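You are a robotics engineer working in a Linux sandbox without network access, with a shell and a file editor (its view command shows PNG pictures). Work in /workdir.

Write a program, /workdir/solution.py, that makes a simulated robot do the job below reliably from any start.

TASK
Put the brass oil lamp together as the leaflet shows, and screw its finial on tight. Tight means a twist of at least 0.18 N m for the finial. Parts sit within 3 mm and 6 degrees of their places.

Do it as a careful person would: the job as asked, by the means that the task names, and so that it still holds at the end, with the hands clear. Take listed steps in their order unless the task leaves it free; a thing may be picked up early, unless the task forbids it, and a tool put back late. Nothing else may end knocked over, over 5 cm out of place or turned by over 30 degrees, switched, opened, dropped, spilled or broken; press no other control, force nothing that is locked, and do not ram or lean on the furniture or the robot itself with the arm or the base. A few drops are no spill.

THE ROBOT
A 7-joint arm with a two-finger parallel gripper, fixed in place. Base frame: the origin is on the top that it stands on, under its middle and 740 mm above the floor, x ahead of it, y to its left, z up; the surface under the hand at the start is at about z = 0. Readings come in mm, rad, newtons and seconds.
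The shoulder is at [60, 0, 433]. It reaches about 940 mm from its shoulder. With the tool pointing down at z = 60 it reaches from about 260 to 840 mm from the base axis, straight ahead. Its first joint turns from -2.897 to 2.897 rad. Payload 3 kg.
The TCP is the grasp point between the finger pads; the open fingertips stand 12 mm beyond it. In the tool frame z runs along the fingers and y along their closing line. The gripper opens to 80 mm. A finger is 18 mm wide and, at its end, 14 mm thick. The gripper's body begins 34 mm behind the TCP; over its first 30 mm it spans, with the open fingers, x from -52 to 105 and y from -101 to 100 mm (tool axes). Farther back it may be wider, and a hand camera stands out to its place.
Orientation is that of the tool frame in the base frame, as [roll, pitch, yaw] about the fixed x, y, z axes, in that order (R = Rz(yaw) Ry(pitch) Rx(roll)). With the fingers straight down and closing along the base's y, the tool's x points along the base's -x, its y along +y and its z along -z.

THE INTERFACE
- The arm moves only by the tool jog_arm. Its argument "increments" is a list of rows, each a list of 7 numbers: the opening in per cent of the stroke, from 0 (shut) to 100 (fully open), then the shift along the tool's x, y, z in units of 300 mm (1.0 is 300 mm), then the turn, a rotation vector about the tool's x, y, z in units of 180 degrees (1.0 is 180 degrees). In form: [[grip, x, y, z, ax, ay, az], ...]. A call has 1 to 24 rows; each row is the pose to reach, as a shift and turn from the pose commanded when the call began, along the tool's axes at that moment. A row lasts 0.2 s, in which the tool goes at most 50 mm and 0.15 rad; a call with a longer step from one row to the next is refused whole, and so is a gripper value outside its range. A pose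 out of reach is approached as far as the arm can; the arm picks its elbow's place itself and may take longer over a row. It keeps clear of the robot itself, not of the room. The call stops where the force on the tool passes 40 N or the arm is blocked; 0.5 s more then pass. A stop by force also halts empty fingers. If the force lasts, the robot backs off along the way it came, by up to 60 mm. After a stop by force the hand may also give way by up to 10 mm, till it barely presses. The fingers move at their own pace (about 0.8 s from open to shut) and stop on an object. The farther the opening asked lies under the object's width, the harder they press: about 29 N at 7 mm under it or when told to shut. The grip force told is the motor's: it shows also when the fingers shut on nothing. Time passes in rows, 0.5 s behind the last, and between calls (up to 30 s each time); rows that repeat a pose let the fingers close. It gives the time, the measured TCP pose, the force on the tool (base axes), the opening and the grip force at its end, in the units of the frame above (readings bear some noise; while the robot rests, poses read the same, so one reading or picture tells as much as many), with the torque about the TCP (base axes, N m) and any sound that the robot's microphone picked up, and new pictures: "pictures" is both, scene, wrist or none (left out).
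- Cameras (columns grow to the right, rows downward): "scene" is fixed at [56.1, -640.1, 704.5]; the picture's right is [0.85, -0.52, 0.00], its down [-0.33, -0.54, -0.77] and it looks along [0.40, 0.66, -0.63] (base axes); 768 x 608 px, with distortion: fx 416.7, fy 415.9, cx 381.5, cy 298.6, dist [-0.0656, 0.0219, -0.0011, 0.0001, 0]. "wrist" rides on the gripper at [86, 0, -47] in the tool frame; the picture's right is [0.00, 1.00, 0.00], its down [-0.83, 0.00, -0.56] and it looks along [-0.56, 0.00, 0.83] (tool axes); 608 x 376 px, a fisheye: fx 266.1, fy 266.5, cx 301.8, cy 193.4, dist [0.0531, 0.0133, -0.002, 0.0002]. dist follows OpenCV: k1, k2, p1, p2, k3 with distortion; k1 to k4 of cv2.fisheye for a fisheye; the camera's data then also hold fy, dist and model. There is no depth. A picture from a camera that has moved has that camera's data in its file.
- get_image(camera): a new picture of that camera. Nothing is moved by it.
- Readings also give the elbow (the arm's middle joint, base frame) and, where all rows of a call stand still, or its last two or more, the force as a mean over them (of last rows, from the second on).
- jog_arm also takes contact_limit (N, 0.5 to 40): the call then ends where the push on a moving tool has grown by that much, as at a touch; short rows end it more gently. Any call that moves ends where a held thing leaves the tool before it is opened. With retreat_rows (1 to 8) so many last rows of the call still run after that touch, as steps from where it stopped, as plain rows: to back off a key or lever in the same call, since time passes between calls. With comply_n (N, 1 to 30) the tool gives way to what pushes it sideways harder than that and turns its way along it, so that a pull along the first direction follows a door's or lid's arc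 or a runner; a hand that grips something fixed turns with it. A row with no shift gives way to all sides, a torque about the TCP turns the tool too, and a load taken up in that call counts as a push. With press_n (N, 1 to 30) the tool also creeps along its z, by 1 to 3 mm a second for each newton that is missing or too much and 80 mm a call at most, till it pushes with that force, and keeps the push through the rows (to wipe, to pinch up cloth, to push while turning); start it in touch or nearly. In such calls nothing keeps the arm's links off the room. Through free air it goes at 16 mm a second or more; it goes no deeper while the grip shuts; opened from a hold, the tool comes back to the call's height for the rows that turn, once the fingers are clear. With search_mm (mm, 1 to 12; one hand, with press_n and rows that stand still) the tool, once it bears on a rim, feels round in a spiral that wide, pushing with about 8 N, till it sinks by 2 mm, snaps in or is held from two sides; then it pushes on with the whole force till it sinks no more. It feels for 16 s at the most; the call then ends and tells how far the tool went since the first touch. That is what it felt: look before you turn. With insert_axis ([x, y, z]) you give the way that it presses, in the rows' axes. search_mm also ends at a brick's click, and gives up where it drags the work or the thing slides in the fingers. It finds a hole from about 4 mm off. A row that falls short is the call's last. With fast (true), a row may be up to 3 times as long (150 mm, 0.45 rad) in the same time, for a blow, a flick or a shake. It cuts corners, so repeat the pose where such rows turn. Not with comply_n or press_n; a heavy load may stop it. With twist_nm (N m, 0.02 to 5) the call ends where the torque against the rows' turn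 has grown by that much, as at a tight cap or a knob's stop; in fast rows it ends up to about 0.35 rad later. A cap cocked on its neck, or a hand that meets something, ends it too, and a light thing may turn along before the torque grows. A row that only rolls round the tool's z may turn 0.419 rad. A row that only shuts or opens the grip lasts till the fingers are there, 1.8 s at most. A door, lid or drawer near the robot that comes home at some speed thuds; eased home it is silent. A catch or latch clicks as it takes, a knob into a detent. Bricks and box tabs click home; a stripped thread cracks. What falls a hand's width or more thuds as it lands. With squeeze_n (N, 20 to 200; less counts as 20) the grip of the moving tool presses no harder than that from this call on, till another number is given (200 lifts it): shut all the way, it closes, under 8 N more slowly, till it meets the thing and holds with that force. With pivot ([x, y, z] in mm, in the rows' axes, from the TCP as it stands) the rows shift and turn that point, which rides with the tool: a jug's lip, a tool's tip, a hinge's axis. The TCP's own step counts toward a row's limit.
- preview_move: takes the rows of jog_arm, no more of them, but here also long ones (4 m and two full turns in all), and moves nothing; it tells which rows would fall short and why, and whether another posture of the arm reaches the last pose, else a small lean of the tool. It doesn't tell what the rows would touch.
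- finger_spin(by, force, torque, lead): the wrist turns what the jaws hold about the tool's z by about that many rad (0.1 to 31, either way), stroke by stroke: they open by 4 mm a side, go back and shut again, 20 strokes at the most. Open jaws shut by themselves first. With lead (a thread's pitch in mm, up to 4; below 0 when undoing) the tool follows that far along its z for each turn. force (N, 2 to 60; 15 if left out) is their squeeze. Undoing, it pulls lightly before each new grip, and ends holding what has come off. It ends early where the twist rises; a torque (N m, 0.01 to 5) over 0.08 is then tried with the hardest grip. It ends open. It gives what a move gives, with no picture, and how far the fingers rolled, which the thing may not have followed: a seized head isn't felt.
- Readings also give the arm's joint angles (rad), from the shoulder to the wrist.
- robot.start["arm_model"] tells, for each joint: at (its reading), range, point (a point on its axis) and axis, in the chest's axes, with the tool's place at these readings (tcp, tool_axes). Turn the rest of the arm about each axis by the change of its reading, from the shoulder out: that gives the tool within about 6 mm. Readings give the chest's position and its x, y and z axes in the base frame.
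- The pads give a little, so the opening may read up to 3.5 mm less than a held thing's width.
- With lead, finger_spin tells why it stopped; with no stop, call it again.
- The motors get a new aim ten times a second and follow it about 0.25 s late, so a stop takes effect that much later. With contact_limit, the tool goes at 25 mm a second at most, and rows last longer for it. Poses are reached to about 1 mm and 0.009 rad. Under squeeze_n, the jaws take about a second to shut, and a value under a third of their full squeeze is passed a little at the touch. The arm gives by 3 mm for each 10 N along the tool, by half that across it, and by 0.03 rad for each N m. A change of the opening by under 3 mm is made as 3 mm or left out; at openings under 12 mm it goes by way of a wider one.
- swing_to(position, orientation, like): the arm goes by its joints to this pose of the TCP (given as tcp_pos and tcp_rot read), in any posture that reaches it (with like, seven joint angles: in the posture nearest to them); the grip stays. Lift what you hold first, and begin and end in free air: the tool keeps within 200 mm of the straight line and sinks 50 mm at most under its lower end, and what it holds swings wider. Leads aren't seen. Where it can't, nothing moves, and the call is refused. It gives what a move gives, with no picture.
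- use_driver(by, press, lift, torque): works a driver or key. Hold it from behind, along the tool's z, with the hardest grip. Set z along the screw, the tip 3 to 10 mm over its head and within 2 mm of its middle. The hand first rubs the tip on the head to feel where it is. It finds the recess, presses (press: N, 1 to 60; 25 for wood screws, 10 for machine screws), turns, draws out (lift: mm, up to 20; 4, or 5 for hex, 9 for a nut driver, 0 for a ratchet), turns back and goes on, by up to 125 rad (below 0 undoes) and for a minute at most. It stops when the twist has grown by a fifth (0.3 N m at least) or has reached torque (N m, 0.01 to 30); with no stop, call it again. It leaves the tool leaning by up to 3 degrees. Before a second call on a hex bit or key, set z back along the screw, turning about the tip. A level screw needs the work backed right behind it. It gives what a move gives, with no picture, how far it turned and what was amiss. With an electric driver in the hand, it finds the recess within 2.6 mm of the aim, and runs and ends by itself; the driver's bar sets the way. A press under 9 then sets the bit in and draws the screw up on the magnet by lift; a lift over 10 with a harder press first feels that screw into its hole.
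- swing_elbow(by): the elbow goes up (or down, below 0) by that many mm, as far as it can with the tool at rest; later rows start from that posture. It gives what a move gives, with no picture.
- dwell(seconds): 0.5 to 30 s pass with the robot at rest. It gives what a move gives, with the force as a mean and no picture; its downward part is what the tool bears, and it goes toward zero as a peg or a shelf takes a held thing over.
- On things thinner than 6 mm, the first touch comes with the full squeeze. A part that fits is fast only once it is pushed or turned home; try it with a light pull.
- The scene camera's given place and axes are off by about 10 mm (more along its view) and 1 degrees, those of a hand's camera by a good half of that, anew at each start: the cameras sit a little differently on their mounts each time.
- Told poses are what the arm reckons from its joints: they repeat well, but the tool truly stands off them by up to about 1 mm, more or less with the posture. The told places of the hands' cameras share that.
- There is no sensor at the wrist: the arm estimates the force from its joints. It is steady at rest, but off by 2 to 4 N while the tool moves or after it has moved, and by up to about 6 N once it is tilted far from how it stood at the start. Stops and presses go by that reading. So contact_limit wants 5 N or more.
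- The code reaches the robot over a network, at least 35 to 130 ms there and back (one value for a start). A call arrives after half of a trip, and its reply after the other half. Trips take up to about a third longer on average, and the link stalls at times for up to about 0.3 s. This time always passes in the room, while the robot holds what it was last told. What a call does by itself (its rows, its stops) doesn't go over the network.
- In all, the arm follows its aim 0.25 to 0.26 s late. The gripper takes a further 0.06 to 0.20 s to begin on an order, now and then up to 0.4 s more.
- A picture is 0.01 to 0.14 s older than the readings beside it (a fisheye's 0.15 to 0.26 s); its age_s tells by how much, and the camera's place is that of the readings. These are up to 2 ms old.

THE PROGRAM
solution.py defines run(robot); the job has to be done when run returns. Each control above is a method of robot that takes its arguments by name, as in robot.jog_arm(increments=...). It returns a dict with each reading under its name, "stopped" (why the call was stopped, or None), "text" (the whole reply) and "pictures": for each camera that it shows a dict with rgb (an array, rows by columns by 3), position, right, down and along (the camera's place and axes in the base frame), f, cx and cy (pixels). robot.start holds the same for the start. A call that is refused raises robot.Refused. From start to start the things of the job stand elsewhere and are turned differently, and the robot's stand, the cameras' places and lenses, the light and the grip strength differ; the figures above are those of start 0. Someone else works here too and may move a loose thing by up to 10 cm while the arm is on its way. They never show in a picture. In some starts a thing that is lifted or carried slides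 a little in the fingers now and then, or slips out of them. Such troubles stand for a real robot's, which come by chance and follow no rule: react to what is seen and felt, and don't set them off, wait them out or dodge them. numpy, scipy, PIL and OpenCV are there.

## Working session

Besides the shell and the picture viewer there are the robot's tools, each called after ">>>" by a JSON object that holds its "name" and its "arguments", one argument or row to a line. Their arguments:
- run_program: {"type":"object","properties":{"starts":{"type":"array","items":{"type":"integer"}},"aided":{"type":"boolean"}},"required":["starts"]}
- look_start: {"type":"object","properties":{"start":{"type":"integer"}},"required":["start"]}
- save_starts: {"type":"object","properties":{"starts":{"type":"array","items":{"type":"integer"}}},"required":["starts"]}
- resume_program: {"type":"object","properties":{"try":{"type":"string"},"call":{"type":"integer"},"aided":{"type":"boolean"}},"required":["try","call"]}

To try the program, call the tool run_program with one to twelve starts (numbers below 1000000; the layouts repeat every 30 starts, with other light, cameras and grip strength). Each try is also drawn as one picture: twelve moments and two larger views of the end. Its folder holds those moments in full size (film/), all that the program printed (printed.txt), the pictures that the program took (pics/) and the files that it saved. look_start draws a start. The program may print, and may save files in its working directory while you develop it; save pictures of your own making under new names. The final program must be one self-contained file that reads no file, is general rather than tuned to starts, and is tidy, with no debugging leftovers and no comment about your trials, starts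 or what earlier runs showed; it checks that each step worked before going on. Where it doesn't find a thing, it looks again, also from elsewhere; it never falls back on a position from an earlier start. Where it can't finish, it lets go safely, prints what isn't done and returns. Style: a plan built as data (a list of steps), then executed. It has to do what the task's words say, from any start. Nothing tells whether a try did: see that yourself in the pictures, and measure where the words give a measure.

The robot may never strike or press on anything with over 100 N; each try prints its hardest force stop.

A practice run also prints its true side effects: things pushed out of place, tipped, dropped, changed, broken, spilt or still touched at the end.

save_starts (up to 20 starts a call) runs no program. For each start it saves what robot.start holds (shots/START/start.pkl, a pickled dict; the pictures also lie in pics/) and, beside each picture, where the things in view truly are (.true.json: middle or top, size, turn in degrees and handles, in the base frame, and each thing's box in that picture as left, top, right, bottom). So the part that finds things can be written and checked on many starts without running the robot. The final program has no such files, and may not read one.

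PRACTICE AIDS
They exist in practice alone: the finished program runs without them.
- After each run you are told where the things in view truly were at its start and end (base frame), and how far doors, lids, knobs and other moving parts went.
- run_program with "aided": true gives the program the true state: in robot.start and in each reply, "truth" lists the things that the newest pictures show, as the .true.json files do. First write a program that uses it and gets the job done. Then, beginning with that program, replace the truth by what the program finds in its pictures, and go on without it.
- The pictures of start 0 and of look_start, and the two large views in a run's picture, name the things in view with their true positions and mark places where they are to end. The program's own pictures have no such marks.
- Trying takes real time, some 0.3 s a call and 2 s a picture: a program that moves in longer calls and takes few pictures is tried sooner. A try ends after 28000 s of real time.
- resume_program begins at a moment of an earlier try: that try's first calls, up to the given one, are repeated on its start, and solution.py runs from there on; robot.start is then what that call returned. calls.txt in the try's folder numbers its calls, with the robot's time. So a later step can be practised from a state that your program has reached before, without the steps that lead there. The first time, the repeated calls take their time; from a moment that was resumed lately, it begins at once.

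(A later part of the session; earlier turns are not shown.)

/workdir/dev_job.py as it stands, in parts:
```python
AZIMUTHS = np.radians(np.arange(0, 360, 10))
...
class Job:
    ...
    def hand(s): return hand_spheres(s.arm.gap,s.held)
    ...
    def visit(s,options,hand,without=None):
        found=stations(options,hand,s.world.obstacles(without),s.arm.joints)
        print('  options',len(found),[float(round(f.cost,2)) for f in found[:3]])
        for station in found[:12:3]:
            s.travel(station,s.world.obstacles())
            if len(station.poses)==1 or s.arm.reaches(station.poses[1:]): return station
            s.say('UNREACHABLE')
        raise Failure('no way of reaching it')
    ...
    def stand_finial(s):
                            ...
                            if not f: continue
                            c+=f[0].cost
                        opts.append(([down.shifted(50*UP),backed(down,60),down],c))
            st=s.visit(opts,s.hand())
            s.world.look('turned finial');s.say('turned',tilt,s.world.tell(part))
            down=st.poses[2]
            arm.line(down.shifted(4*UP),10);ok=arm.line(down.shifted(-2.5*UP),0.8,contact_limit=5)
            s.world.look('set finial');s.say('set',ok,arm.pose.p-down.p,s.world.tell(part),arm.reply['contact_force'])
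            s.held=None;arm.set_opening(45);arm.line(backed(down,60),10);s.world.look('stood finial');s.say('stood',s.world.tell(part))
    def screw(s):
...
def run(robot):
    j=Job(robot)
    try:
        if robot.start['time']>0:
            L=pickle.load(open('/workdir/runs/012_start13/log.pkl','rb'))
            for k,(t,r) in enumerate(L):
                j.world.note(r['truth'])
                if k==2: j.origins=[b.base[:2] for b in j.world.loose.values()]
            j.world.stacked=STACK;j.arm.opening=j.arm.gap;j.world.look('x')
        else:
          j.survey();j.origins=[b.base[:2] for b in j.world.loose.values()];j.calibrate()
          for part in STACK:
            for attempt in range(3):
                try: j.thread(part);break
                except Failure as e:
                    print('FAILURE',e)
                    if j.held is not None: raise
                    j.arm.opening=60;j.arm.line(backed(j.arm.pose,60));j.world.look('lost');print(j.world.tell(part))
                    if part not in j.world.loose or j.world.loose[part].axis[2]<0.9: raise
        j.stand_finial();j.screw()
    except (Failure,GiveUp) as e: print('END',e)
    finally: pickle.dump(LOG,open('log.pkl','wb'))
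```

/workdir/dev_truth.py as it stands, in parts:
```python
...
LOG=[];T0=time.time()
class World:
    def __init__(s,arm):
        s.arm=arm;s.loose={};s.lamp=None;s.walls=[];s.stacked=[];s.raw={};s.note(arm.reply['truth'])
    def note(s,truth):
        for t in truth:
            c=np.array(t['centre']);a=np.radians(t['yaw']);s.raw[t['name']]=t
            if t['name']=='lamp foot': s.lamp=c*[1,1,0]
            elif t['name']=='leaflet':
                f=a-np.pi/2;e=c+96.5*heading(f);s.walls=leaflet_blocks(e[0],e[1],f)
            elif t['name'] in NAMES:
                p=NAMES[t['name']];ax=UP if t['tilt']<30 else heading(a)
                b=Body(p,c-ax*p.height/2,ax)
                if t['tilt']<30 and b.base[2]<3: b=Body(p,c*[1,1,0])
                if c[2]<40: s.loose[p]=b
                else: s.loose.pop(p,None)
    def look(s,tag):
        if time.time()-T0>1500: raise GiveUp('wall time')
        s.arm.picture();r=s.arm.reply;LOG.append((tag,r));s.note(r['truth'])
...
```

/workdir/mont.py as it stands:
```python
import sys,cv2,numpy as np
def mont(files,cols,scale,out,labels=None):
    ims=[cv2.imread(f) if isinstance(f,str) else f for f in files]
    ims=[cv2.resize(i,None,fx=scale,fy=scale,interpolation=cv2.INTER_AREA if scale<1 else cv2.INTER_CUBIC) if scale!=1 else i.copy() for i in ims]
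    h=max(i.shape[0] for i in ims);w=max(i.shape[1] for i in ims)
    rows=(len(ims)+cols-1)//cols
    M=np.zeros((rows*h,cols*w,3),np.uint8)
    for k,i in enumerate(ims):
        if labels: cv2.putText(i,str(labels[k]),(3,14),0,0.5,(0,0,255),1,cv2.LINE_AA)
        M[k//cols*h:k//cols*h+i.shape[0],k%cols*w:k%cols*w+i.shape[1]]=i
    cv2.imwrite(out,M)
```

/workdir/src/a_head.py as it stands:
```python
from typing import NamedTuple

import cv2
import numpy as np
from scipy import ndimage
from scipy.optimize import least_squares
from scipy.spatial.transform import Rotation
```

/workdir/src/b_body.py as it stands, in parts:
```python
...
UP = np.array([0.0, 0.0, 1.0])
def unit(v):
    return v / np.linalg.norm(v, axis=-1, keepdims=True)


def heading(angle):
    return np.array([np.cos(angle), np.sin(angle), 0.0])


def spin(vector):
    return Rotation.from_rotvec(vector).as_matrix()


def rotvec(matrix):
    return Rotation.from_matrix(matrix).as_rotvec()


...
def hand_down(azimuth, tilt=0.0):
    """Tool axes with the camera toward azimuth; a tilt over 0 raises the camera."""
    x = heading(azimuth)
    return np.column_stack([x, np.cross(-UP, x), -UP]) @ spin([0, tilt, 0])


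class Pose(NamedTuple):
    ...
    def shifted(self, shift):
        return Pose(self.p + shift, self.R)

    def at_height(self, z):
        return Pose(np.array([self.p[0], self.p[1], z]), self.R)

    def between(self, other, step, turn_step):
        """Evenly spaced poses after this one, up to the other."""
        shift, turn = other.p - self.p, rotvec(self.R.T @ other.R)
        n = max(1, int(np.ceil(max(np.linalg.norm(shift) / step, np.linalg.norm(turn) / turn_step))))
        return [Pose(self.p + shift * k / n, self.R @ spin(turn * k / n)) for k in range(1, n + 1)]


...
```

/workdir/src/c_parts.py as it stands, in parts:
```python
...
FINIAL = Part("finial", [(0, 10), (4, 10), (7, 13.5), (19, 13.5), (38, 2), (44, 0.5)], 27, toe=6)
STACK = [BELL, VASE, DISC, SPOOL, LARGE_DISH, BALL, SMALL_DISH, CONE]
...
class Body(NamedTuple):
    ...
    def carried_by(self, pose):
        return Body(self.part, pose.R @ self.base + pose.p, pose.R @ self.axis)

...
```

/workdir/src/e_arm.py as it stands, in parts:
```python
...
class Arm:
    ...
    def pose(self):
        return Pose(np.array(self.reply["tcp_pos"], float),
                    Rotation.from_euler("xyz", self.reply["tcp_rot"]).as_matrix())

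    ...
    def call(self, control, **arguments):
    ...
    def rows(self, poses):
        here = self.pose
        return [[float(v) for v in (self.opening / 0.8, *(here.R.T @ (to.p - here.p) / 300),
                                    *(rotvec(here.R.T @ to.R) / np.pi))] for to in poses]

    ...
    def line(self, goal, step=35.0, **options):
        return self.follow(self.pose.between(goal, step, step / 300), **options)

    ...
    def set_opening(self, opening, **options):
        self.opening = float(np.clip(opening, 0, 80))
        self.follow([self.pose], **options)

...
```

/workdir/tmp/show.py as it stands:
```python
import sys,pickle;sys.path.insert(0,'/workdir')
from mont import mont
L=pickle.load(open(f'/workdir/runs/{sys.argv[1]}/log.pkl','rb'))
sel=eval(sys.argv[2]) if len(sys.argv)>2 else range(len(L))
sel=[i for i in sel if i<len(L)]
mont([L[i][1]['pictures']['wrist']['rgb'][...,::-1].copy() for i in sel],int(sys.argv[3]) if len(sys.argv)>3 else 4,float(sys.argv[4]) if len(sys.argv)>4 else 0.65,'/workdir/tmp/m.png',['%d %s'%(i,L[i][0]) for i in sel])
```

View /workdir/tmp/m.png

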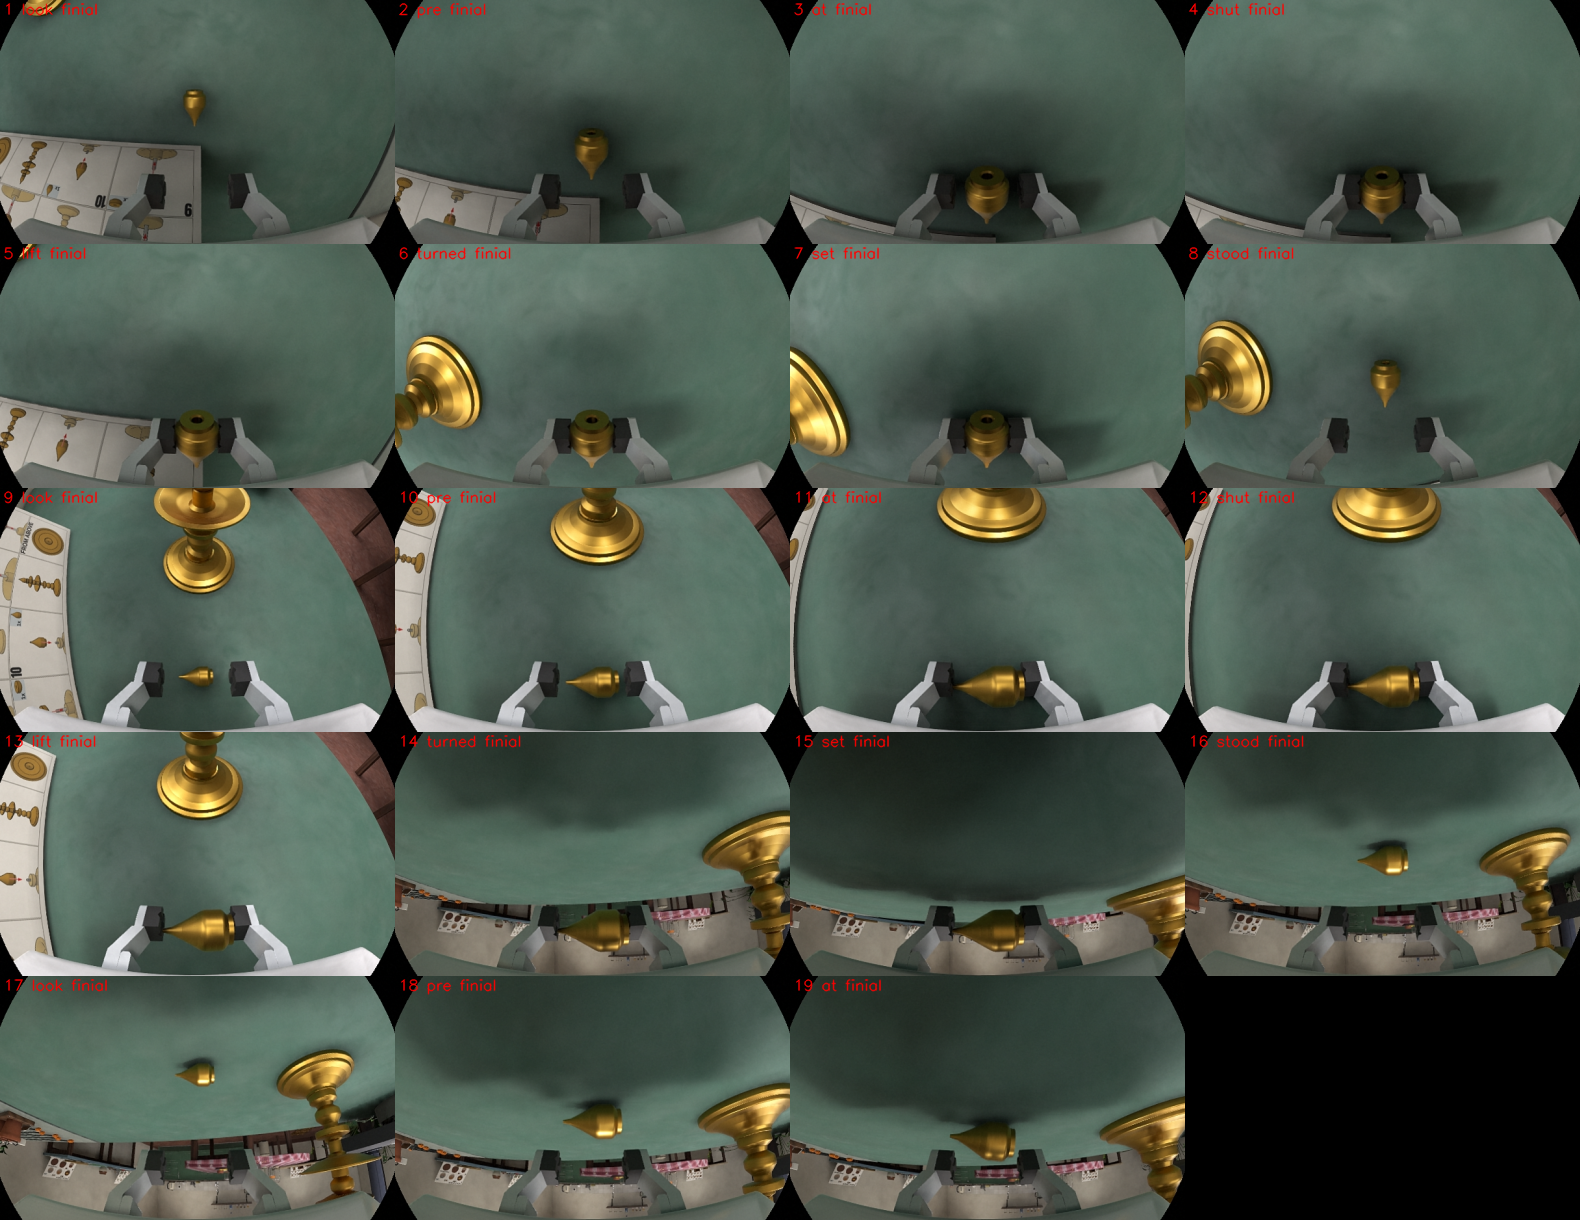

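```bash
cd /workdir; python3 - <<'E'
s=open('dev_truth.py').read()
s=s.replace("ax=UP if t['tilt']<30 else heading(a)","ax=UP if t['tilt']<30 else s.axes.setdefault(p,heading(a))").replace("s.raw={};","s.raw={};s.axes={};")
open('dev_truth.py','w').write(s)
s=open('dev_job.py').read()
s=s.replace("            s.held=None;arm.set_opening(45);arm.line(backed","            s.world.axes[part]=unit(s.held.carried_by(arm.pose).axis*[1,1,0])\n            s.held=None;arm.set_opening(45);arm.line(backed")
s=s.replace("""            L=pickle.load(open('/workdir/runs/012""","""            j.world.axes={}
            L=pickle.load(open('/workdir/runs/012""")
open('dev_job.py','w').write(s)
E
cat src/a_head.py src/b_body.py src/c_parts.py src/e_arm.py dev_truth.py dev_job.py > solution.py
```

```text
(no output)
```

>>> {"name": "resume_program", "arguments": {
  "try": "012_start13",
  "call": 229,
  "aided": true
}}

```text
start 13: the program ran to its end; ended at 641 s after 69 calls; force stops 0; side effects: none; picture: runs/014_start13/film.png
truly, at the start (base frame, mm): lamp foot middle [385.0, 160.0, 103.0], turned 104.0 degrees; bell piece middle [292.0, 46.0, 9.0], turned -132.0 degrees; vase piece middle [544.0, 333.0, 15.0], turned 83.0 degrees; disc piece middle [358.0, -18.0, 6.0], turned -153.0 degrees; spool piece middle [661.0, 253.0, 12.0], turned 114.0 degrees; large oil dish middle [219.0, -175.0, 13.0], turned -124.0 degrees; ball piece middle [522.0, 432.0, 10.0], turned -142.0 degrees; small oil dish middle [595.0, 149.0, 11.0], turned 116.0 degrees; cone piece middle [461.0, 49.0, 6.0], turned -167.0 degrees; finial middle [676.0, 186.0, 14.0], turned -41.0 degrees
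truly, at the end (base frame, mm): lamp foot middle [384.0, 161.0, 103.0], turned 103.0 degrees; bell piece middle [384.0, 161.0, 41.0], turned -93.0 degrees; vase piece middle [384.0, 160.0, 65.0], turned 12.0 degrees; disc piece middle [384.0, 161.0, 86.0], turned -123.0 degrees; large oil dish middle [384.0, 161.0, 129.0], turned -44.0 degrees; ball piece middle [384.0, 161.0, 152.0], turned 129.0 degrees; small oil dish middle [384.0, 161.0, 173.0], turned 84.0 degrees; cone piece middle [384.0, 161.0, 190.0], turned -78.0 degrees; finial middle [384.0, 161.0, 218.0], turned 35.0 degrees; leaflet middle [645.0, -61.0, 133.0], turned -134.0 degrees
p 45.1  
  options 72 [0.0, 0.0, 0.0]
shut finial tilt -0.00 [-0.4 -0.3  0.2] | t 459.4 q [ 0.3  0.8  0.1  2.1 -0.3  0.2 -0.2] gap 26.4  
lifted [([545.0, 243.0, 86.0], 0)] [544.4 242.4  85.5] | t 463.6 q [ 0.3  0.7  0.1  2.2 -0.2  0.3 -0.2] gap 26.4  
  options 36 [0.22, 0.22, 0.22]
on thread False [  0.29612987  -0.33791014 201.8       ] [([384.0, 161.0, 224.0], 0)] [-2.1, 2.2, 0.2] | t 474.7 q [ 0.3 -0.1  0.1  2.8  0.   0.4  0.1] gap 26.4  
time: 536.5
tcp_pos: [384.6, 160.7, 216.6]
tcp_rot: [-3.135, 0.0, 1.913]
contact_force: [-0.4, 0.0, 0.9]
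mean force: [-0.44, 0.04, 0.61]
moment: [0.05, 0.01, -0.12]
finger_gap: 41.6
finger_force: 0.0
joint angles: [0.157, -0.07, 0.318, 2.843, 0.061, 0.372, 1.646]
elbow: [112.1, 34.2, 754.1]
chest position: [-0.0, -0.1, 433.1]
chest axes: [[1.0, 0.0, 0.0], [0.0, 1.0, 0.0], [0.0, 0.0, 1.0]]
fingers rolled: 17.279
strokes: 7
spun [([384.0, 161.0, 221.0], 0)] {'name': 'finial', 'centre': [384.0, 161.0, 221.0], 'size': [27.0, 27.0, 44.0], 'yaw': 166.0, 'tilt': 0, 'foot_top_z': [199.0, 243.0]} 103.0 | t 537.3 q [ 0.2 -0.1  0.3  2.8  0.1  0.4  1.6] gap 41.6  
time: 599.4
tcp_pos: [384.2, 160.8, 212.9]
tcp_rot: [-3.141, -0.005, 1.908]
contact_force: [-1.6, -0.5, 1.1]
mean force: [-1.8, -0.65, 1.04]
moment: [0.12, -0.15, 0.18]
finger_gap: 41.6
finger_force: 0.0
joint angles: [0.162, -0.056, 0.311, 2.847, 0.065, 0.347, 1.646]
elbow: [116.0, 34.6, 753.1]
chest position: [-0.0, -0.1, 433.1]
chest axes: [[1.0, 0.0, 0.0], [0.0, 1.0, 0.0], [0.0, 0.0, 1.0]]
fingers rolled: 15.708
strokes: 6
spun [([384.0, 161.0, 219.0], 0)] {'name': 'finial', 'centre': [384.0, 161.0, 219.0], 'size': [27.0, 27.0, 44.0], 'yaw': -15.0, 'tilt': 0, 'foot_top_z': [197.0, 241.0]} 103.0 | t 600.2 q [ 0.2 -0.1  0.3  2.8  0.1  0.3  1.6] gap 41.6  
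time: 637.6
tcp_pos: [384.1, 160.9, 211.4]
tcp_rot: [-3.14, -0.004, 2.389]
contact_force: [-1.8, -1.2, 0.2]
mean force: [-1.72, -1.33, 0.22]
moment: [0.21, -0.27, -0.14]
finger_gap: 41.4
finger_force: 0.1
joint angles: [0.19, -0.049, 0.281, 2.847, 0.047, 0.346, 1.178]
elbow: [118.3, 35.0, 753.0]
chest position: [-0.0, -0.1, 433.1]
chest axes: [[1.0, 0.0, 0.0], [0.0, 1.0, 0.0], [0.0, 0.0, 1.0]]
fingers rolled: 5.707
strokes: 4
stopped: the twist at the wrist rose to the torque asked for
spun [([384.0, 161.0, 218.0], 0)] {'name': 'finial', 'centre': [384.0, 161.0, 218.0], 'size': [27.0, 27.0, 44.0], 'yaw': 35.0, 'tilt': 0, 'foot_top_z': [196.0, 240.0]} 103.0 | t 638.5 q [ 0.2 -0.   0.3  2.8  0.   0.3  1.2] gap 41.4
```

```bash
cd /workdir; head -22 runs/014_start13/printed.txt | cut -c1-200; python3 tmp/show.py 014_start13 'range(9,31)' 4 0.65; ls runs/014_start13
```

```text
  options 12 [0.6, 0.6, 0.6]
shut finial tilt 0.25 [-0.4  0.3  0. ] | t 388.2 q [ 0.4  1.1 -0.2  1.5  0.5  0.8  0.6] gap 26.4  
lifted [([688.0, 175.0, 75.0], 90)] [688.7 174.8  75.7] | t 392.4 q [ 0.4  0.9 -0.2  1.6  0.5  0.8  0.6] gap 26.4  
  options 15 [0.07, 0.07, 0.08]
turned 0.25100000000000006 [([543.0, 241.0, 64.0], 90)] | t 397.3 q [ 0.6  0.7 -0.1  2.1  0.8  0.5  0.8] gap 26.4  
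set False [ 0.2457696   0.29873428 -1.19998472] [([544.0, 240.0, 14.0], 90)] [0.3, -0.9, 1.1] | t 402.4 q [ 0.6  0.9 -0.1  2.   0.8  0.4  0.8] gap 26.4  
stood [([540.0, 239.0, 14.0], 90)] | t 406.8 q [ 0.6  0.7 -0.1  2.1  0.8  0.5  0.8] gap 44.4  
  options 31 [0.02, 0.02, 0.03]
shut finial tilt -0.53 [ 0.4 -0.3 -0.3] | t 422.4 q [-0.2  1.   0.5  2.   0.2  0.4 -2.1] gap 26.2  
lifted [([556.0, 211.0, 69.0], 90)] [555.3 211.8  70. ] | t 426.5 q [-0.3  0.8  0.5  2.1  0.2  0.5 -2.1] gap 26.2  
  options 11 [0.04, 0.05, 0.07]
turned 0.93 [([543.0, 240.0, 76.0], 7)] | t 437.7 q [ 0.7  1.  -0.   1.6 -0.7  1.3 -0.4] gap 26.2  
set True [ 0.60996893 -0.29104611 -2.56065418] [([544.0, 239.0, 23.0], 7)] [-0.5, 0.2, 1.1] | t 442.9 q [ 0.7  1.1 -0.   1.5 -0.7  1.3 -0.4] gap 26.2  
stood [([544.0, 242.0, 22.0], 0)] | t 447.2 q [ 0.8  1.1 -0.   1.5 -0.6  1.4 -0.4] gap 45.1  
  options 72 [0.0, 0.0, 0.0]
shut finial tilt -0.00 [-0.4 -0.3  0.2] | t 459.4 q [ 0.3  0.8  0.1  2.1 -0.3  0.2 -0.2] gap 26.4  
lifted [([545.0, 243.0, 86.0], 0)] [544.4 242.4  85.5] | t 463.6 q [ 0.3  0.7  0.1  2.2 -0.2  0.3 -0.2] gap 26.4  
  options 36 [0.22, 0.22, 0.22]
on thread False [  0.29612987  -0.33791014 201.8       ] [([384.0, 161.0, 224.0], 0)] [-2.1, 2.2, 0.2] | t 474.7 q [ 0.3 -0.1  0.1  2.8  0.   0.4  0.1] gap 26.4  
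time: 536.5
tcp_pos: [384.6, 160.7, 216.6]
tcp_rot: [-3.135, 0.0, 1.913]
calls.txt
film
film.png
log.pkl
pics
printed.txt
solution.py
```

View /workdir/tmp/m.png

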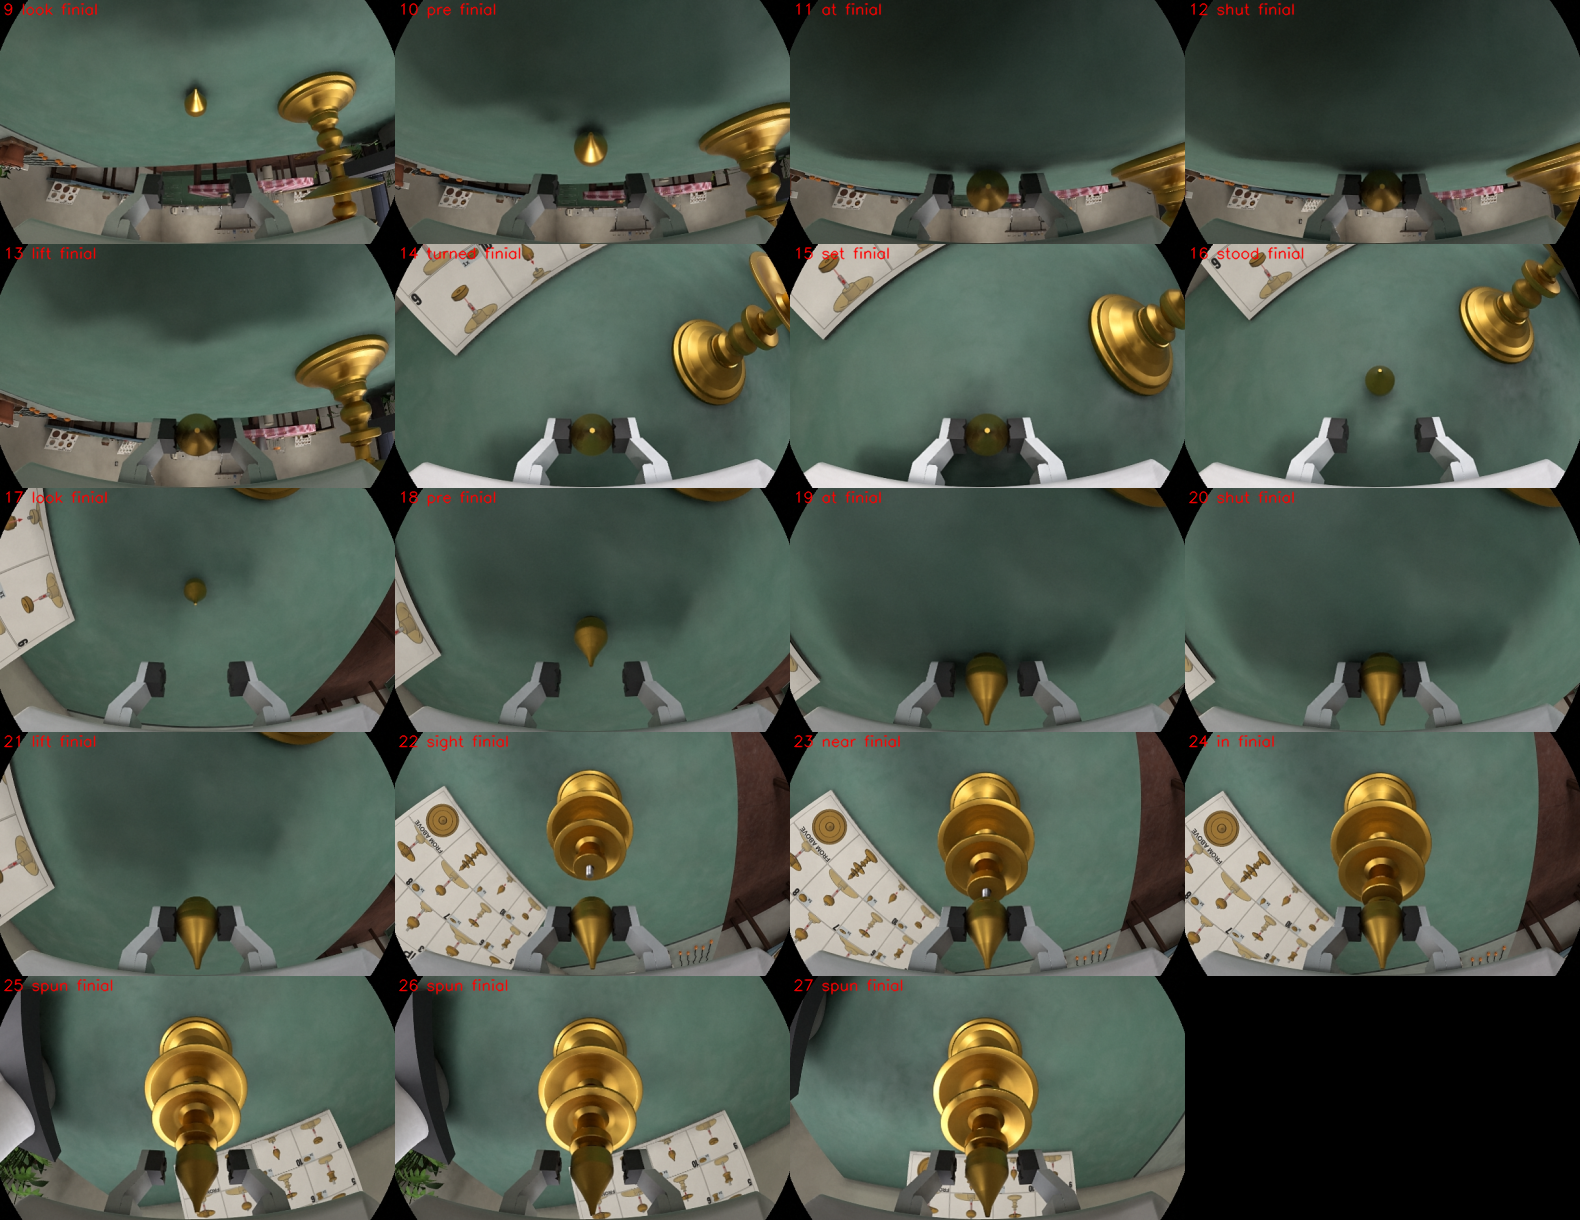

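```bash
cd /workdir; tail -6 runs/014_start13/calls.txt; cat > dev_t1.py <<'E'

def run(robot):
    j=Job(robot);arm=j.arm;w=j.world
    try:
        for t,r in pickle.load(open('/workdir/runs/012_start13/log.pkl','rb')): w.note(r['truth'])
        w.loose={};w.stacked=STACK+[FINIAL];arm.opening=45
        arm.line(Pose(w.lamp+[0.4,-0.1,214],arm.pose.R))
        def rep(k):
            w.look('twist');r=arm.reply;print(k,'yaw %.3f'%r['tcp_rot'][2],r['moment'],r['finger_gap'],r['finger_force'],w.raw['finial']['yaw'],w.raw['lamp foot']['yaw'],r.get('heard'))
        rep('open');arm.set_opening(0,squeeze_n=200);rep('shut')
        for k in range(9):
            p=arm.pose;arm.line(Pose(p.p,p.R@spin([0,0,0.02])),2,twist_nm=0.5);print(arm.reply['moment'],arm.reply['stopped'],end=' ');rep(k)
        arm.set_opening(45);rep('open')
        arm.line(arm.pose.shifted(80*UP));arm.opening=80
        L=w.lamp;b=np.arctan2(L[1],L[0]-60)
        for z in (30,75,120,165,210):
            opts=[]
            for az in AZIMUTHS:
                R=hand_down(az,-0.6);cam=L+175*heading(az)+(z+20)*UP
                p=Pose(cam-R@[86,0,-47],R);opts.append(([p],0))
            try: j.visit(opts,j.hand());w.look('side');print(z,arm.pose.p)
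            except Failure as e: print(e)
    except (Failure,GiveUp) as e: print('END',e)
    finally: pickle.dump(LOG,open('log.pkl','wb'))
E
cat src/a_head.py src/b_body.py src/c_parts.py src/e_arm.py dev_truth.py dev_job.py dev_t1.py > solution.py
```

```text
293 599.4 s finger_spin
294 600.2 s jog_arm
295 637.6 s finger_spin
296 638.5 s jog_arm
297 639.5 s jog_arm
298 641.0 s jog_arm
```

>>> {"name": "resume_program", "arguments": {
  "try": "014_start13",
  "call": 297,
  "aided": true
}}

```text
start 13: the program ran to its end; ended at 688 s after 34 calls; force stops 0; side effects: none; picture: runs/015_start13/film.png
truly, at the start (base frame, mm): lamp foot middle [385.0, 160.0, 103.0], turned 104.0 degrees; bell piece middle [292.0, 46.0, 9.0], turned -132.0 degrees; vase piece middle [544.0, 333.0, 15.0], turned 83.0 degrees; disc piece middle [358.0, -18.0, 6.0], turned -153.0 degrees; spool piece middle [661.0, 253.0, 12.0], turned 114.0 degrees; large oil dish middle [219.0, -175.0, 13.0], turned -124.0 degrees; ball piece middle [522.0, 432.0, 10.0], turned -142.0 degrees; small oil dish middle [595.0, 149.0, 11.0], turned 116.0 degrees; cone piece middle [461.0, 49.0, 6.0], turned -167.0 degrees; finial middle [676.0, 186.0, 14.0], turned -41.0 degrees
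truly, at the end (base frame, mm): lamp foot middle [384.0, 161.0, 103.0], turned 103.0 degrees; bell piece middle [384.0, 161.0, 41.0], turned -93.0 degrees; vase piece middle [384.0, 160.0, 65.0], turned 12.0 degrees; disc piece middle [384.0, 161.0, 86.0], turned -124.0 degrees; spool piece middle [384.0, 161.0, 104.0], turned 45.0 degrees; large oil dish middle [384.0, 161.0, 129.0], turned -45.0 degrees; ball piece middle [384.0, 161.0, 152.0], turned 128.0 degrees; small oil dish middle [384.0, 161.0, 173.0], turned 84.0 degrees; cone piece middle [384.0, 161.0, 190.0], turned -79.0 degrees; finial middle [384.0, 161.0, 218.0], turned 29.0 degrees; leaflet middle [645.0, -61.0, 133.0], turned -134.0 degrees
open yaw 2.389 [0.22, -0.22, -0.06] 45.3 0.0 35.0 103.0 None
shut yaw 2.389 [0.33, -0.15, -0.12] 26.2 26.2 35.0 103.0 None
[0.22, -0.19, 0.04] None 0 yaw 2.373 [0.31, -0.22, 0.04] 26.4 25.9 34.0 103.0 None
[0.23, -0.23, 0.04] None 1 yaw 2.353 [0.19, -0.32, 0.01] 26.4 26.1 34.0 103.0 None
[0.13, -0.29, 0.2] None 2 yaw 2.330 [0.17, -0.29, 0.06] 26.4 25.3 33.0 103.0 None
[0.1, -0.23, 0.17] None 3 yaw 2.314 [0.13, -0.19, 0.11] 26.4 25.8 32.0 103.0 None
[0.08, -0.21, 0.22] None 4 yaw 2.295 [0.07, -0.24, 0.16] 26.4 25.6 31.0 103.0 None
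[0.1, -0.21, 0.23] None 5 yaw 2.272 [0.13, -0.22, 0.15] 26.4 26.1 30.0 103.0 None
[0.12, -0.12, 0.26] None 6 yaw 2.251 [0.15, -0.14, 0.07] 26.4 26.2 30.0 103.0 None
[0.06, -0.16, 0.18] None 7 yaw 2.236 [0.13, -0.08, 0.13] 26.4 26.1 29.0 103.0 None
[0.08, -0.11, 0.07] None 8 yaw 2.215 [0.08, -0.12, 0.03] 26.4 26.3 29.0 103.0 None
open yaw 2.206 [0.08, -0.12, -0.1] 45.3 0.0 29.0 103.0 None
  options 0 []
no way of reaching it
  options 28 [0.03, 0.03, 0.03]
75 [443.6 111.1 105.1]
  options 26 [0.0, 0.0, 0.0]
120 [460.8 174.6 149.9]
  options 26 [0.0, 0.0, 0.0]
165 [460.  174.3 194.3]
  options 24 [0.0, 0.0, 0.0]
210 [460. 174. 240.]
```

```bash
cd /workdir; cat > dev_t1.py <<'E'

def run(robot):
    j=Job(robot);arm=j.arm;w=j.world
    try:
        for t,r in pickle.load(open('/workdir/runs/012_start13/log.pkl','rb')): w.note(r['truth'])
        w.loose={};w.stacked=STACK+[FINIAL];arm.opening=45
        P=Pose(w.lamp+[0.4,-0.1,214],arm.pose.R);arm.line(P)
        def turn(a,**kw):
            p=arm.pose;arm.call('jog_arm',increments=arm.rows(p.between(Pose(p.p,p.R@spin([0,0,a])),2,0.03)),pictures='wrist',**kw);r=arm.reply;w.note(r['truth'])
            print('yaw %.0f'%np.degrees(r['tcp_rot'][2]),r['moment'][2],r['finger_gap'],r['finger_force'],w.raw['finial']['yaw'],w.raw['lamp foot']['yaw'],r.get('heard') or '',(r['stopped'] or '')[:50])
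        for k in range(8): turn(0.09)
        arm.line(P.shifted(0*UP));arm.set_opening(0,squeeze_n=200);print('shut')
        for k in range(22): turn(0.09)
        arm.set_opening(45)
        for k in range(3): turn(0.09)
    except (Failure,GiveUp) as e: print('END',e)
E
cat src/a_head.py src/b_body.py src/c_parts.py src/e_arm.py dev_truth.py dev_job.py dev_t1.py > solution.py; python3 tmp/show.py 015_start13 'range(12,16)' 2 1.3
```

```text
(no output)
```

>>> {"name": "resume_program", "arguments": {
  "try": "014_start13",
  "call": 297,
  "aided": true
}}

```text
start 13: the program ran to its end; ended at 690 s after 37 calls; force stops 0; side effects: none; picture: runs/016_start13/film.png
truly, at the start (base frame, mm): lamp foot middle [385.0, 160.0, 103.0], turned 104.0 degrees; bell piece middle [292.0, 46.0, 9.0], turned -132.0 degrees; vase piece middle [544.0, 333.0, 15.0], turned 83.0 degrees; disc piece middle [358.0, -18.0, 6.0], turned -153.0 degrees; spool piece middle [661.0, 253.0, 12.0], turned 114.0 degrees; large oil dish middle [219.0, -175.0, 13.0], turned -124.0 degrees; ball piece middle [522.0, 432.0, 10.0], turned -142.0 degrees; small oil dish middle [595.0, 149.0, 11.0], turned 116.0 degrees; cone piece middle [461.0, 49.0, 6.0], turned -167.0 degrees; finial middle [676.0, 186.0, 14.0], turned -41.0 degrees
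truly, at the end (base frame, mm): lamp foot middle [384.0, 161.0, 103.0], turned 103.0 degrees; bell piece middle [384.0, 161.0, 41.0], turned -93.0 degrees; vase piece middle [384.0, 160.0, 65.0], turned 12.0 degrees; disc piece middle [384.0, 161.0, 86.0], turned -124.0 degrees; large oil dish middle [384.0, 161.0, 129.0], turned -45.0 degrees; ball piece middle [384.0, 161.0, 152.0], turned 128.0 degrees; small oil dish middle [384.0, 161.0, 173.0], turned 83.0 degrees; cone piece middle [384.0, 161.0, 190.0], turned -79.0 degrees; finial middle [384.0, 161.0, 218.0], turned 23.0 degrees; leaflet middle [645.0, -61.0, 133.0], turned -134.0 degrees
yaw 131 0.03 45.3 0.0 35.0 103.0  
yaw 127 0.14 45.3 0.1 35.0 103.0  
yaw 121 -0.02 45.3 0.0 35.0 103.0  
yaw 116 -0.13 45.3 0.0 35.0 103.0  
yaw 111 -0.03 45.3 0.0 35.0 103.0  
yaw 106 0.02 45.3 0.0 35.0 103.0  
yaw 101 0.09 45.3 0.0 35.0 103.0  
yaw 95 -0.01 45.3 0.0 35.0 103.0  
shut
yaw 133 0.22 26.4 25.2 32.0 103.0  
yaw 127 0.27 26.4 26.1 27.0 103.0  
yaw 122 0.15 26.6 26.3 27.0 103.0  
yaw 117 0.12 26.6 26.2 27.0 103.0  
yaw 111 -0.06 26.6 26.0 27.0 103.0  
yaw 106 0.05 26.4 26.2 26.0 103.0  
yaw 102 0.14 26.2 25.8 26.0 103.0  
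yaw 96 0.21 26.4 25.9 26.0 103.0  
yaw 91 0.23 26.4 25.8 26.0 103.0  
yaw 86 0.1 26.4 26.2 25.0 103.0  
yaw 81 0.19 26.4 26.3 25.0 103.0  
yaw 76 0.19 26.4 25.8 25.0 103.0  
yaw 70 0.01 26.6 25.3 25.0 103.0  
yaw 65 0.04 26.4 25.7 24.0 103.0  
yaw 60 0.01 26.4 26.3 24.0 103.0  
yaw 55 0.11 26.4 25.9 24.0 103.0  
yaw 49 0.0 26.4 25.9 24.0 103.0  
yaw 44 0.0 26.4 26.5 24.0 103.0  
yaw 39 -0.2 26.2 25.6 24.0 103.0  
yaw 35 -0.02 26.4 25.6 24.0 103.0  
yaw 35 0.01 26.4 26.3 24.0 103.0  
yaw 35 -0.06 26.4 26.0 23.0 103.0  
yaw 35 -0.17 45.3 0.0 23.0 103.0  
yaw 35 -0.16 45.3 0.0 23.0 103.0  
yaw 35 -0.07 45.3 0.1 23.0 103.0
```

View /workdir/tmp/m.png

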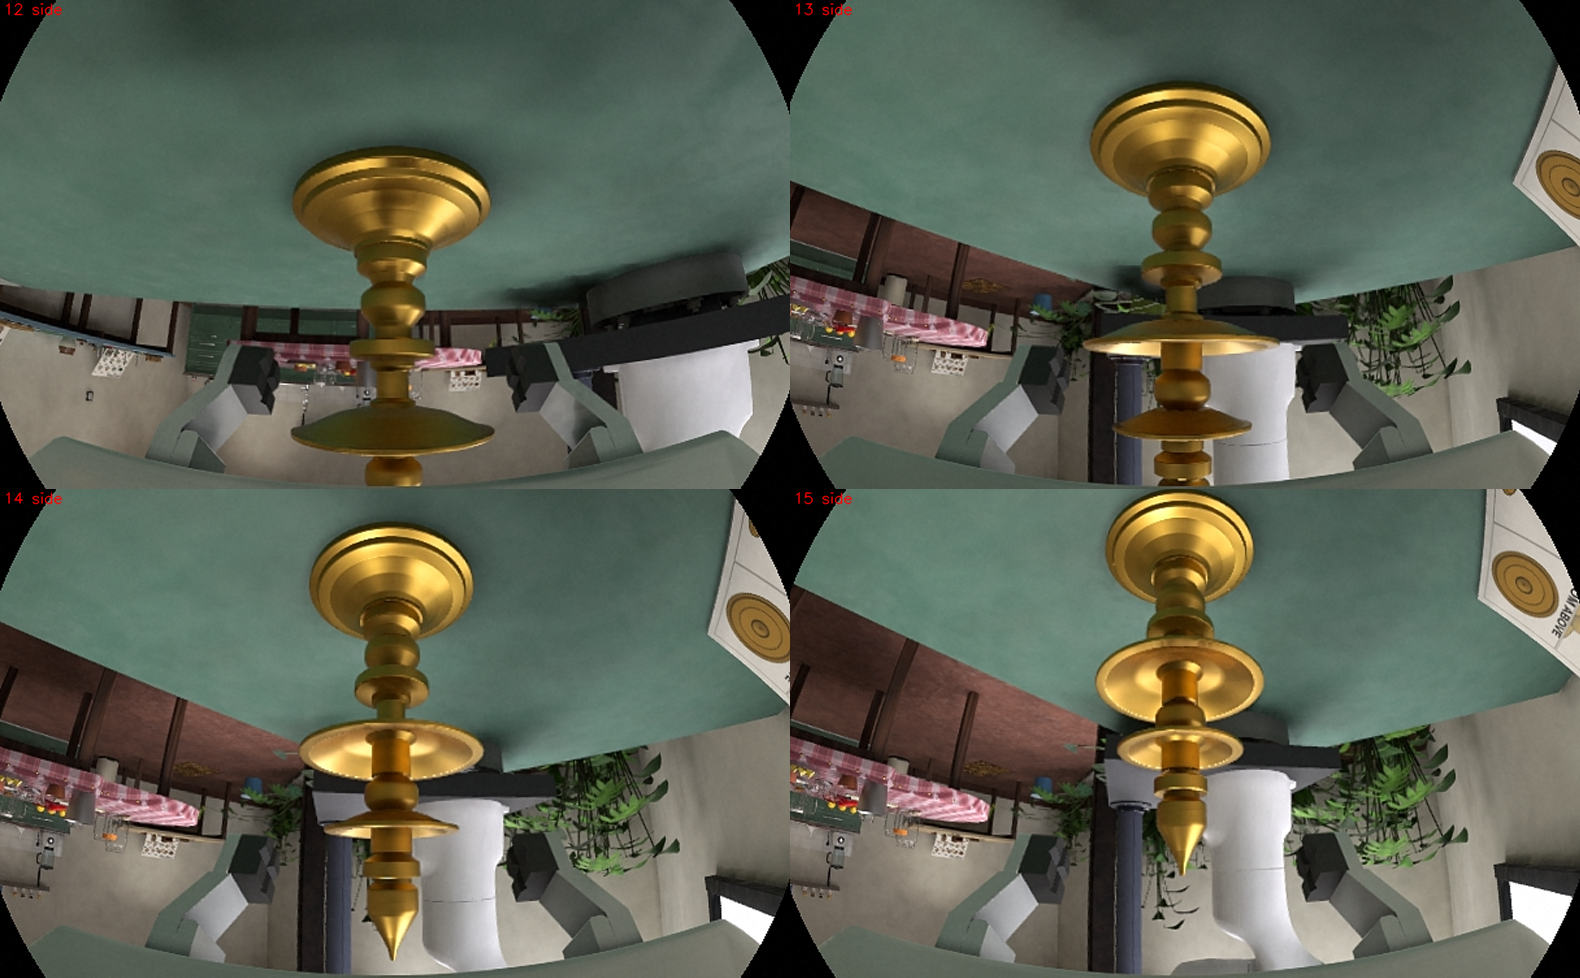

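```bash
cd /workdir; cat > dev_t1.py <<'E'

def run(robot):
    j=Job(robot);arm=j.arm;w=j.world
    try:
        for t,r in pickle.load(open('/workdir/runs/012_start13/log.pkl','rb')): w.note(r['truth'])
        w.loose={};w.stacked=STACK+[FINIAL];arm.opening=45
        P=Pose(w.lamp+[0.4,-0.1,214],arm.pose.R@spin([0,0,-0.3]));arm.line(P)
        def turn(a,st,nm):
            p=arm.pose;arm.call('jog_arm',increments=arm.rows(p.between(Pose(p.p,p.R@spin([0,0,a])),2,st)),pictures='wrist',twist_nm=nm);r=arm.reply;w.note(r['truth'])
            print('nm',nm,'step',st,'turned %.2f'%rotvec(p.R.T@arm.pose.R)[2],r['moment'][2],r['finger_gap'],r['finger_force'],w.raw['finial']['yaw'],w.raw['lamp foot']['yaw'],r.get('heard') or '',(r['stopped'] or '')[:70])
        for nm in (0.05,0.1,0.15,0.2,0.25):
            turn(0.6,0.05,nm);arm.line(P)
        for nm,st in ((0.2,0.05),(0.25,0.05),(0.3,0.05),(0.35,0.05),(0.4,0.05),(0.5,0.05),(0.6,0.05),(0.4,0.15),(0.5,0.15),(0.6,0.15)):
            arm.set_opening(0,squeeze_n=200);turn(0.6,st,nm);arm.set_opening(40);arm.line(P)
        for t in (0.4,0.6):
            r=arm.call('finger_spin',by=3,torque=t);print([l for l in r['text'].split('\n') if l.startswith(('fingers','strokes','stopped','heard'))]);arm.opening=arm.gap;w.look('x');print(w.raw['finial']['yaw'],w.raw['lamp foot']['yaw'])
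    except (Failure,GiveUp) as e: print('END',e)
E
cat src/a_head.py src/b_body.py src/c_parts.py src/e_arm.py dev_truth.py dev_job.py dev_t1.py > solution.py
```

```text
(no output)
```

>>> {"name": "resume_program", "arguments": {
  "try": "014_start13",
  "call": 297,
  "aided": true
}}

```text
start 13: the program ran to its end; ended at 772 s after 55 calls; force stops 0; side effects: none; picture: runs/017_start13/film.png
truly, at the start (base frame, mm): lamp foot middle [385.0, 160.0, 103.0], turned 104.0 degrees; bell piece middle [292.0, 46.0, 9.0], turned -132.0 degrees; vase piece middle [544.0, 333.0, 15.0], turned 83.0 degrees; disc piece middle [358.0, -18.0, 6.0], turned -153.0 degrees; spool piece middle [661.0, 253.0, 12.0], turned 114.0 degrees; large oil dish middle [219.0, -175.0, 13.0], turned -124.0 degrees; ball piece middle [522.0, 432.0, 10.0], turned -142.0 degrees; small oil dish middle [595.0, 149.0, 11.0], turned 116.0 degrees; cone piece middle [461.0, 49.0, 6.0], turned -167.0 degrees; finial middle [676.0, 186.0, 14.0], turned -41.0 degrees
truly, at the end (base frame, mm): lamp foot middle [384.0, 160.0, 103.0], turned 101.0 degrees; bell piece middle [384.0, 160.0, 41.0], turned -95.0 degrees; vase piece middle [384.0, 160.0, 65.0], turned 10.0 degrees; disc piece middle [384.0, 160.0, 86.0], turned -126.0 degrees; large oil dish middle [384.0, 160.0, 129.0], turned -47.0 degrees; ball piece middle [384.0, 160.0, 152.0], turned 126.0 degrees; small oil dish middle [384.0, 160.0, 173.0], turned 82.0 degrees; cone piece middle [384.0, 160.0, 190.0], turned -81.0 degrees; finial middle [384.0, 160.0, 218.0], turned 20.0 degrees; leaflet middle [645.0, -61.0, 133.0], turned -134.0 degrees
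nm 0.05 step 0.05 turned 0.05 0.01 45.3 0.1 35.0 103.0  stopped in row 3: the torque grew by the amount asked; the commanded p
nm 0.1 step 0.05 turned 0.60 -0.1 45.3 0.0 35.0 103.0  
nm 0.15 step 0.05 turned 0.60 -0.13 45.3 0.2 35.0 103.0  
nm 0.2 step 0.05 turned 0.13 -0.02 45.3 0.1 35.0 103.0  stopped in row 4: the torque grew by the amount asked; the commanded p
nm 0.25 step 0.05 turned 0.60 -0.07 45.3 0.0 35.0 103.0  
nm 0.2 step 0.05 turned 0.02 -0.21 26.4 25.9 35.0 103.0  stopped in row 2: the torque grew by the amount asked; the commanded p
nm 0.25 step 0.05 turned 0.02 -0.13 26.4 26.5 35.0 103.0  stopped in row 2: the torque grew by the amount asked; the commanded p
nm 0.3 step 0.05 turned 0.33 -0.04 26.4 25.9 33.0 103.0  stopped in row 9: the torque grew by the amount asked; the commanded p
nm 0.35 step 0.05 turned 0.13 -0.12 26.4 25.9 33.0 103.0  stopped in row 4: the torque grew by the amount asked; the commanded p
nm 0.4 step 0.05 turned 0.59 0.13 26.6 26.5 31.0 103.0  
nm 0.5 step 0.05 turned 0.38 0.01 26.4 25.7 30.0 103.0  stopped in row 9: the torque grew by the amount asked; the commanded p
nm 0.6 step 0.05 turned 0.59 0.18 26.6 25.8 27.0 103.0  
nm 0.4 step 0.15 turned 0.52 -0.12 26.4 26.2 27.0 103.0  stopped in row 4: the torque grew by the amount asked; the commanded p
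nm 0.5 step 0.15 turned 0.59 0.04 26.6 26.2 26.0 103.0  
nm 0.6 step 0.15 turned 0.59 0.19 26.6 25.8 25.0 103.0  
['fingers rolled: 3.002', 'strokes: 3']
23.0 102.0
['fingers rolled: 3.002', 'strokes: 2']
20.0 101.0
```

```bash
cd /workdir; cat > dev_t1.py <<'E'

def run(robot):
    j=Job(robot);arm=j.arm;w=j.world
    try:
        for t,r in pickle.load(open('/workdir/runs/012_start13/log.pkl','rb')): w.note(r['truth'])
        w.loose={};w.stacked=STACK+[FINIAL];arm.opening=45
        P=Pose(w.lamp+[0.4,-0.1,214],arm.pose.R@spin([0,0,-0.3]));arm.line(P)
        for k in range(8):
            arm.set_opening(0,squeeze_n=200);m0=arm.reply['moment'][2];p=arm.pose
            arm.call('jog_arm',increments=arm.rows(p.between(Pose(p.p,p.R@spin([0,0,0.16])),2,0.025)),pictures='none');m1=arm.reply['moment'][2];g=arm.gap
            arm.set_opening(36);m2=arm.reply['moment'][2];w.look('x')
            print(k,m0,m1,m2,g,w.raw['finial']['yaw'],w.raw['lamp foot']['yaw'])
        arm.line(arm.pose.at_height(221));arm.set_opening(0,squeeze_n=200);print(arm.reply['contact_force'],arm.gap)
        for k in range(9):
            arm.call('jog_arm',increments=[[0,0,0,1/300,0,0,0],[0,0,0,2/300,0,0,0]],pictures='none');r=arm.reply;print(r['tcp_pos'],r['contact_force'],r['finger_gap'],r['finger_force'],r['stopped'])
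            if r['stopped'] or r['tcp_pos'][2]<211: break
        arm.set_opening(40)
    except (Failure,GiveUp) as e: print('END',e)
E
cat src/a_head.py src/b_body.py src/c_parts.py src/e_arm.py dev_truth.py dev_job.py dev_t1.py > solution.py
```

```text
(no output)
```

>>> {"name": "resume_program", "arguments": {
  "try": "014_start13",
  "call": 297,
  "aided": true
}}

```text
start 13: the program ran to its end; ended at 695 s after 42 calls; force stops 1, the hardest at 48 N; side effects: none; picture: runs/018_start13/film.png
truly, at the start (base frame, mm): lamp foot middle [385.0, 160.0, 103.0], turned 104.0 degrees; bell piece middle [292.0, 46.0, 9.0], turned -132.0 degrees; vase piece middle [544.0, 333.0, 15.0], turned 83.0 degrees; disc piece middle [358.0, -18.0, 6.0], turned -153.0 degrees; spool piece middle [661.0, 253.0, 12.0], turned 114.0 degrees; large oil dish middle [219.0, -175.0, 13.0], turned -124.0 degrees; ball piece middle [522.0, 432.0, 10.0], turned -142.0 degrees; small oil dish middle [595.0, 149.0, 11.0], turned 116.0 degrees; cone piece middle [461.0, 49.0, 6.0], turned -167.0 degrees; finial middle [676.0, 186.0, 14.0], turned -41.0 degrees
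truly, at the end (base frame, mm): lamp foot middle [384.0, 161.0, 103.0], turned 103.0 degrees; bell piece middle [384.0, 161.0, 41.0], turned -93.0 degrees; vase piece middle [384.0, 160.0, 65.0], turned 12.0 degrees; disc piece middle [385.0, 161.0, 86.0], turned -124.0 degrees; large oil dish middle [384.0, 161.0, 129.0], turned -44.0 degrees; ball piece middle [384.0, 161.0, 152.0], turned 128.0 degrees; small oil dish middle [384.0, 161.0, 173.0], turned 84.0 degrees; cone piece middle [384.0, 161.0, 190.0], turned -79.0 degrees; finial middle [384.0, 161.0, 218.0], turned 27.0 degrees; leaflet middle [645.0, -61.0, 133.0], turned -134.0 degrees
0 0.02 0.22 0.04 26.4 34.0 103.0
1 0.08 0.27 0.05 26.2 34.0 103.0
2 0.0 0.27 0.04 26.4 29.0 103.0
3 0.01 -0.03 -0.19 26.6 29.0 103.0
4 -0.25 0.01 -0.04 26.4 29.0 103.0
5 -0.09 0.18 -0.05 26.4 28.0 103.0
6 -0.04 0.09 -0.1 26.4 28.0 103.0
7 -0.11 0.25 0.03 26.4 27.0 103.0
[-1.5, -1.4, 0.2] 26.4
[384.3, 161.2, 220.3] [-3.7, -2.0, 5.3] 26.4 25.6 None
[384.4, 161.2, 220.2] [-6.1, -3.5, 12.2] 26.4 25.9 None
[384.4, 161.3, 220.1] [-5.5, -6.0, 17.4] 26.4 26.3 None
[384.4, 161.9, 216.9] [-7.0, -1.1, 16.0] 26.4 26.4 None
[384.5, 161.9, 216.9] [-10.7, -0.3, 24.8] 26.4 26.0 None
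[384.4, 162.0, 216.9] [-1.4, -2.7, 0.3] 26.4 26.4 stopped in row 2: the force on the tool passed its limit at 48 N (the readings are from after the stop); the commanded pose is now the measured one
```

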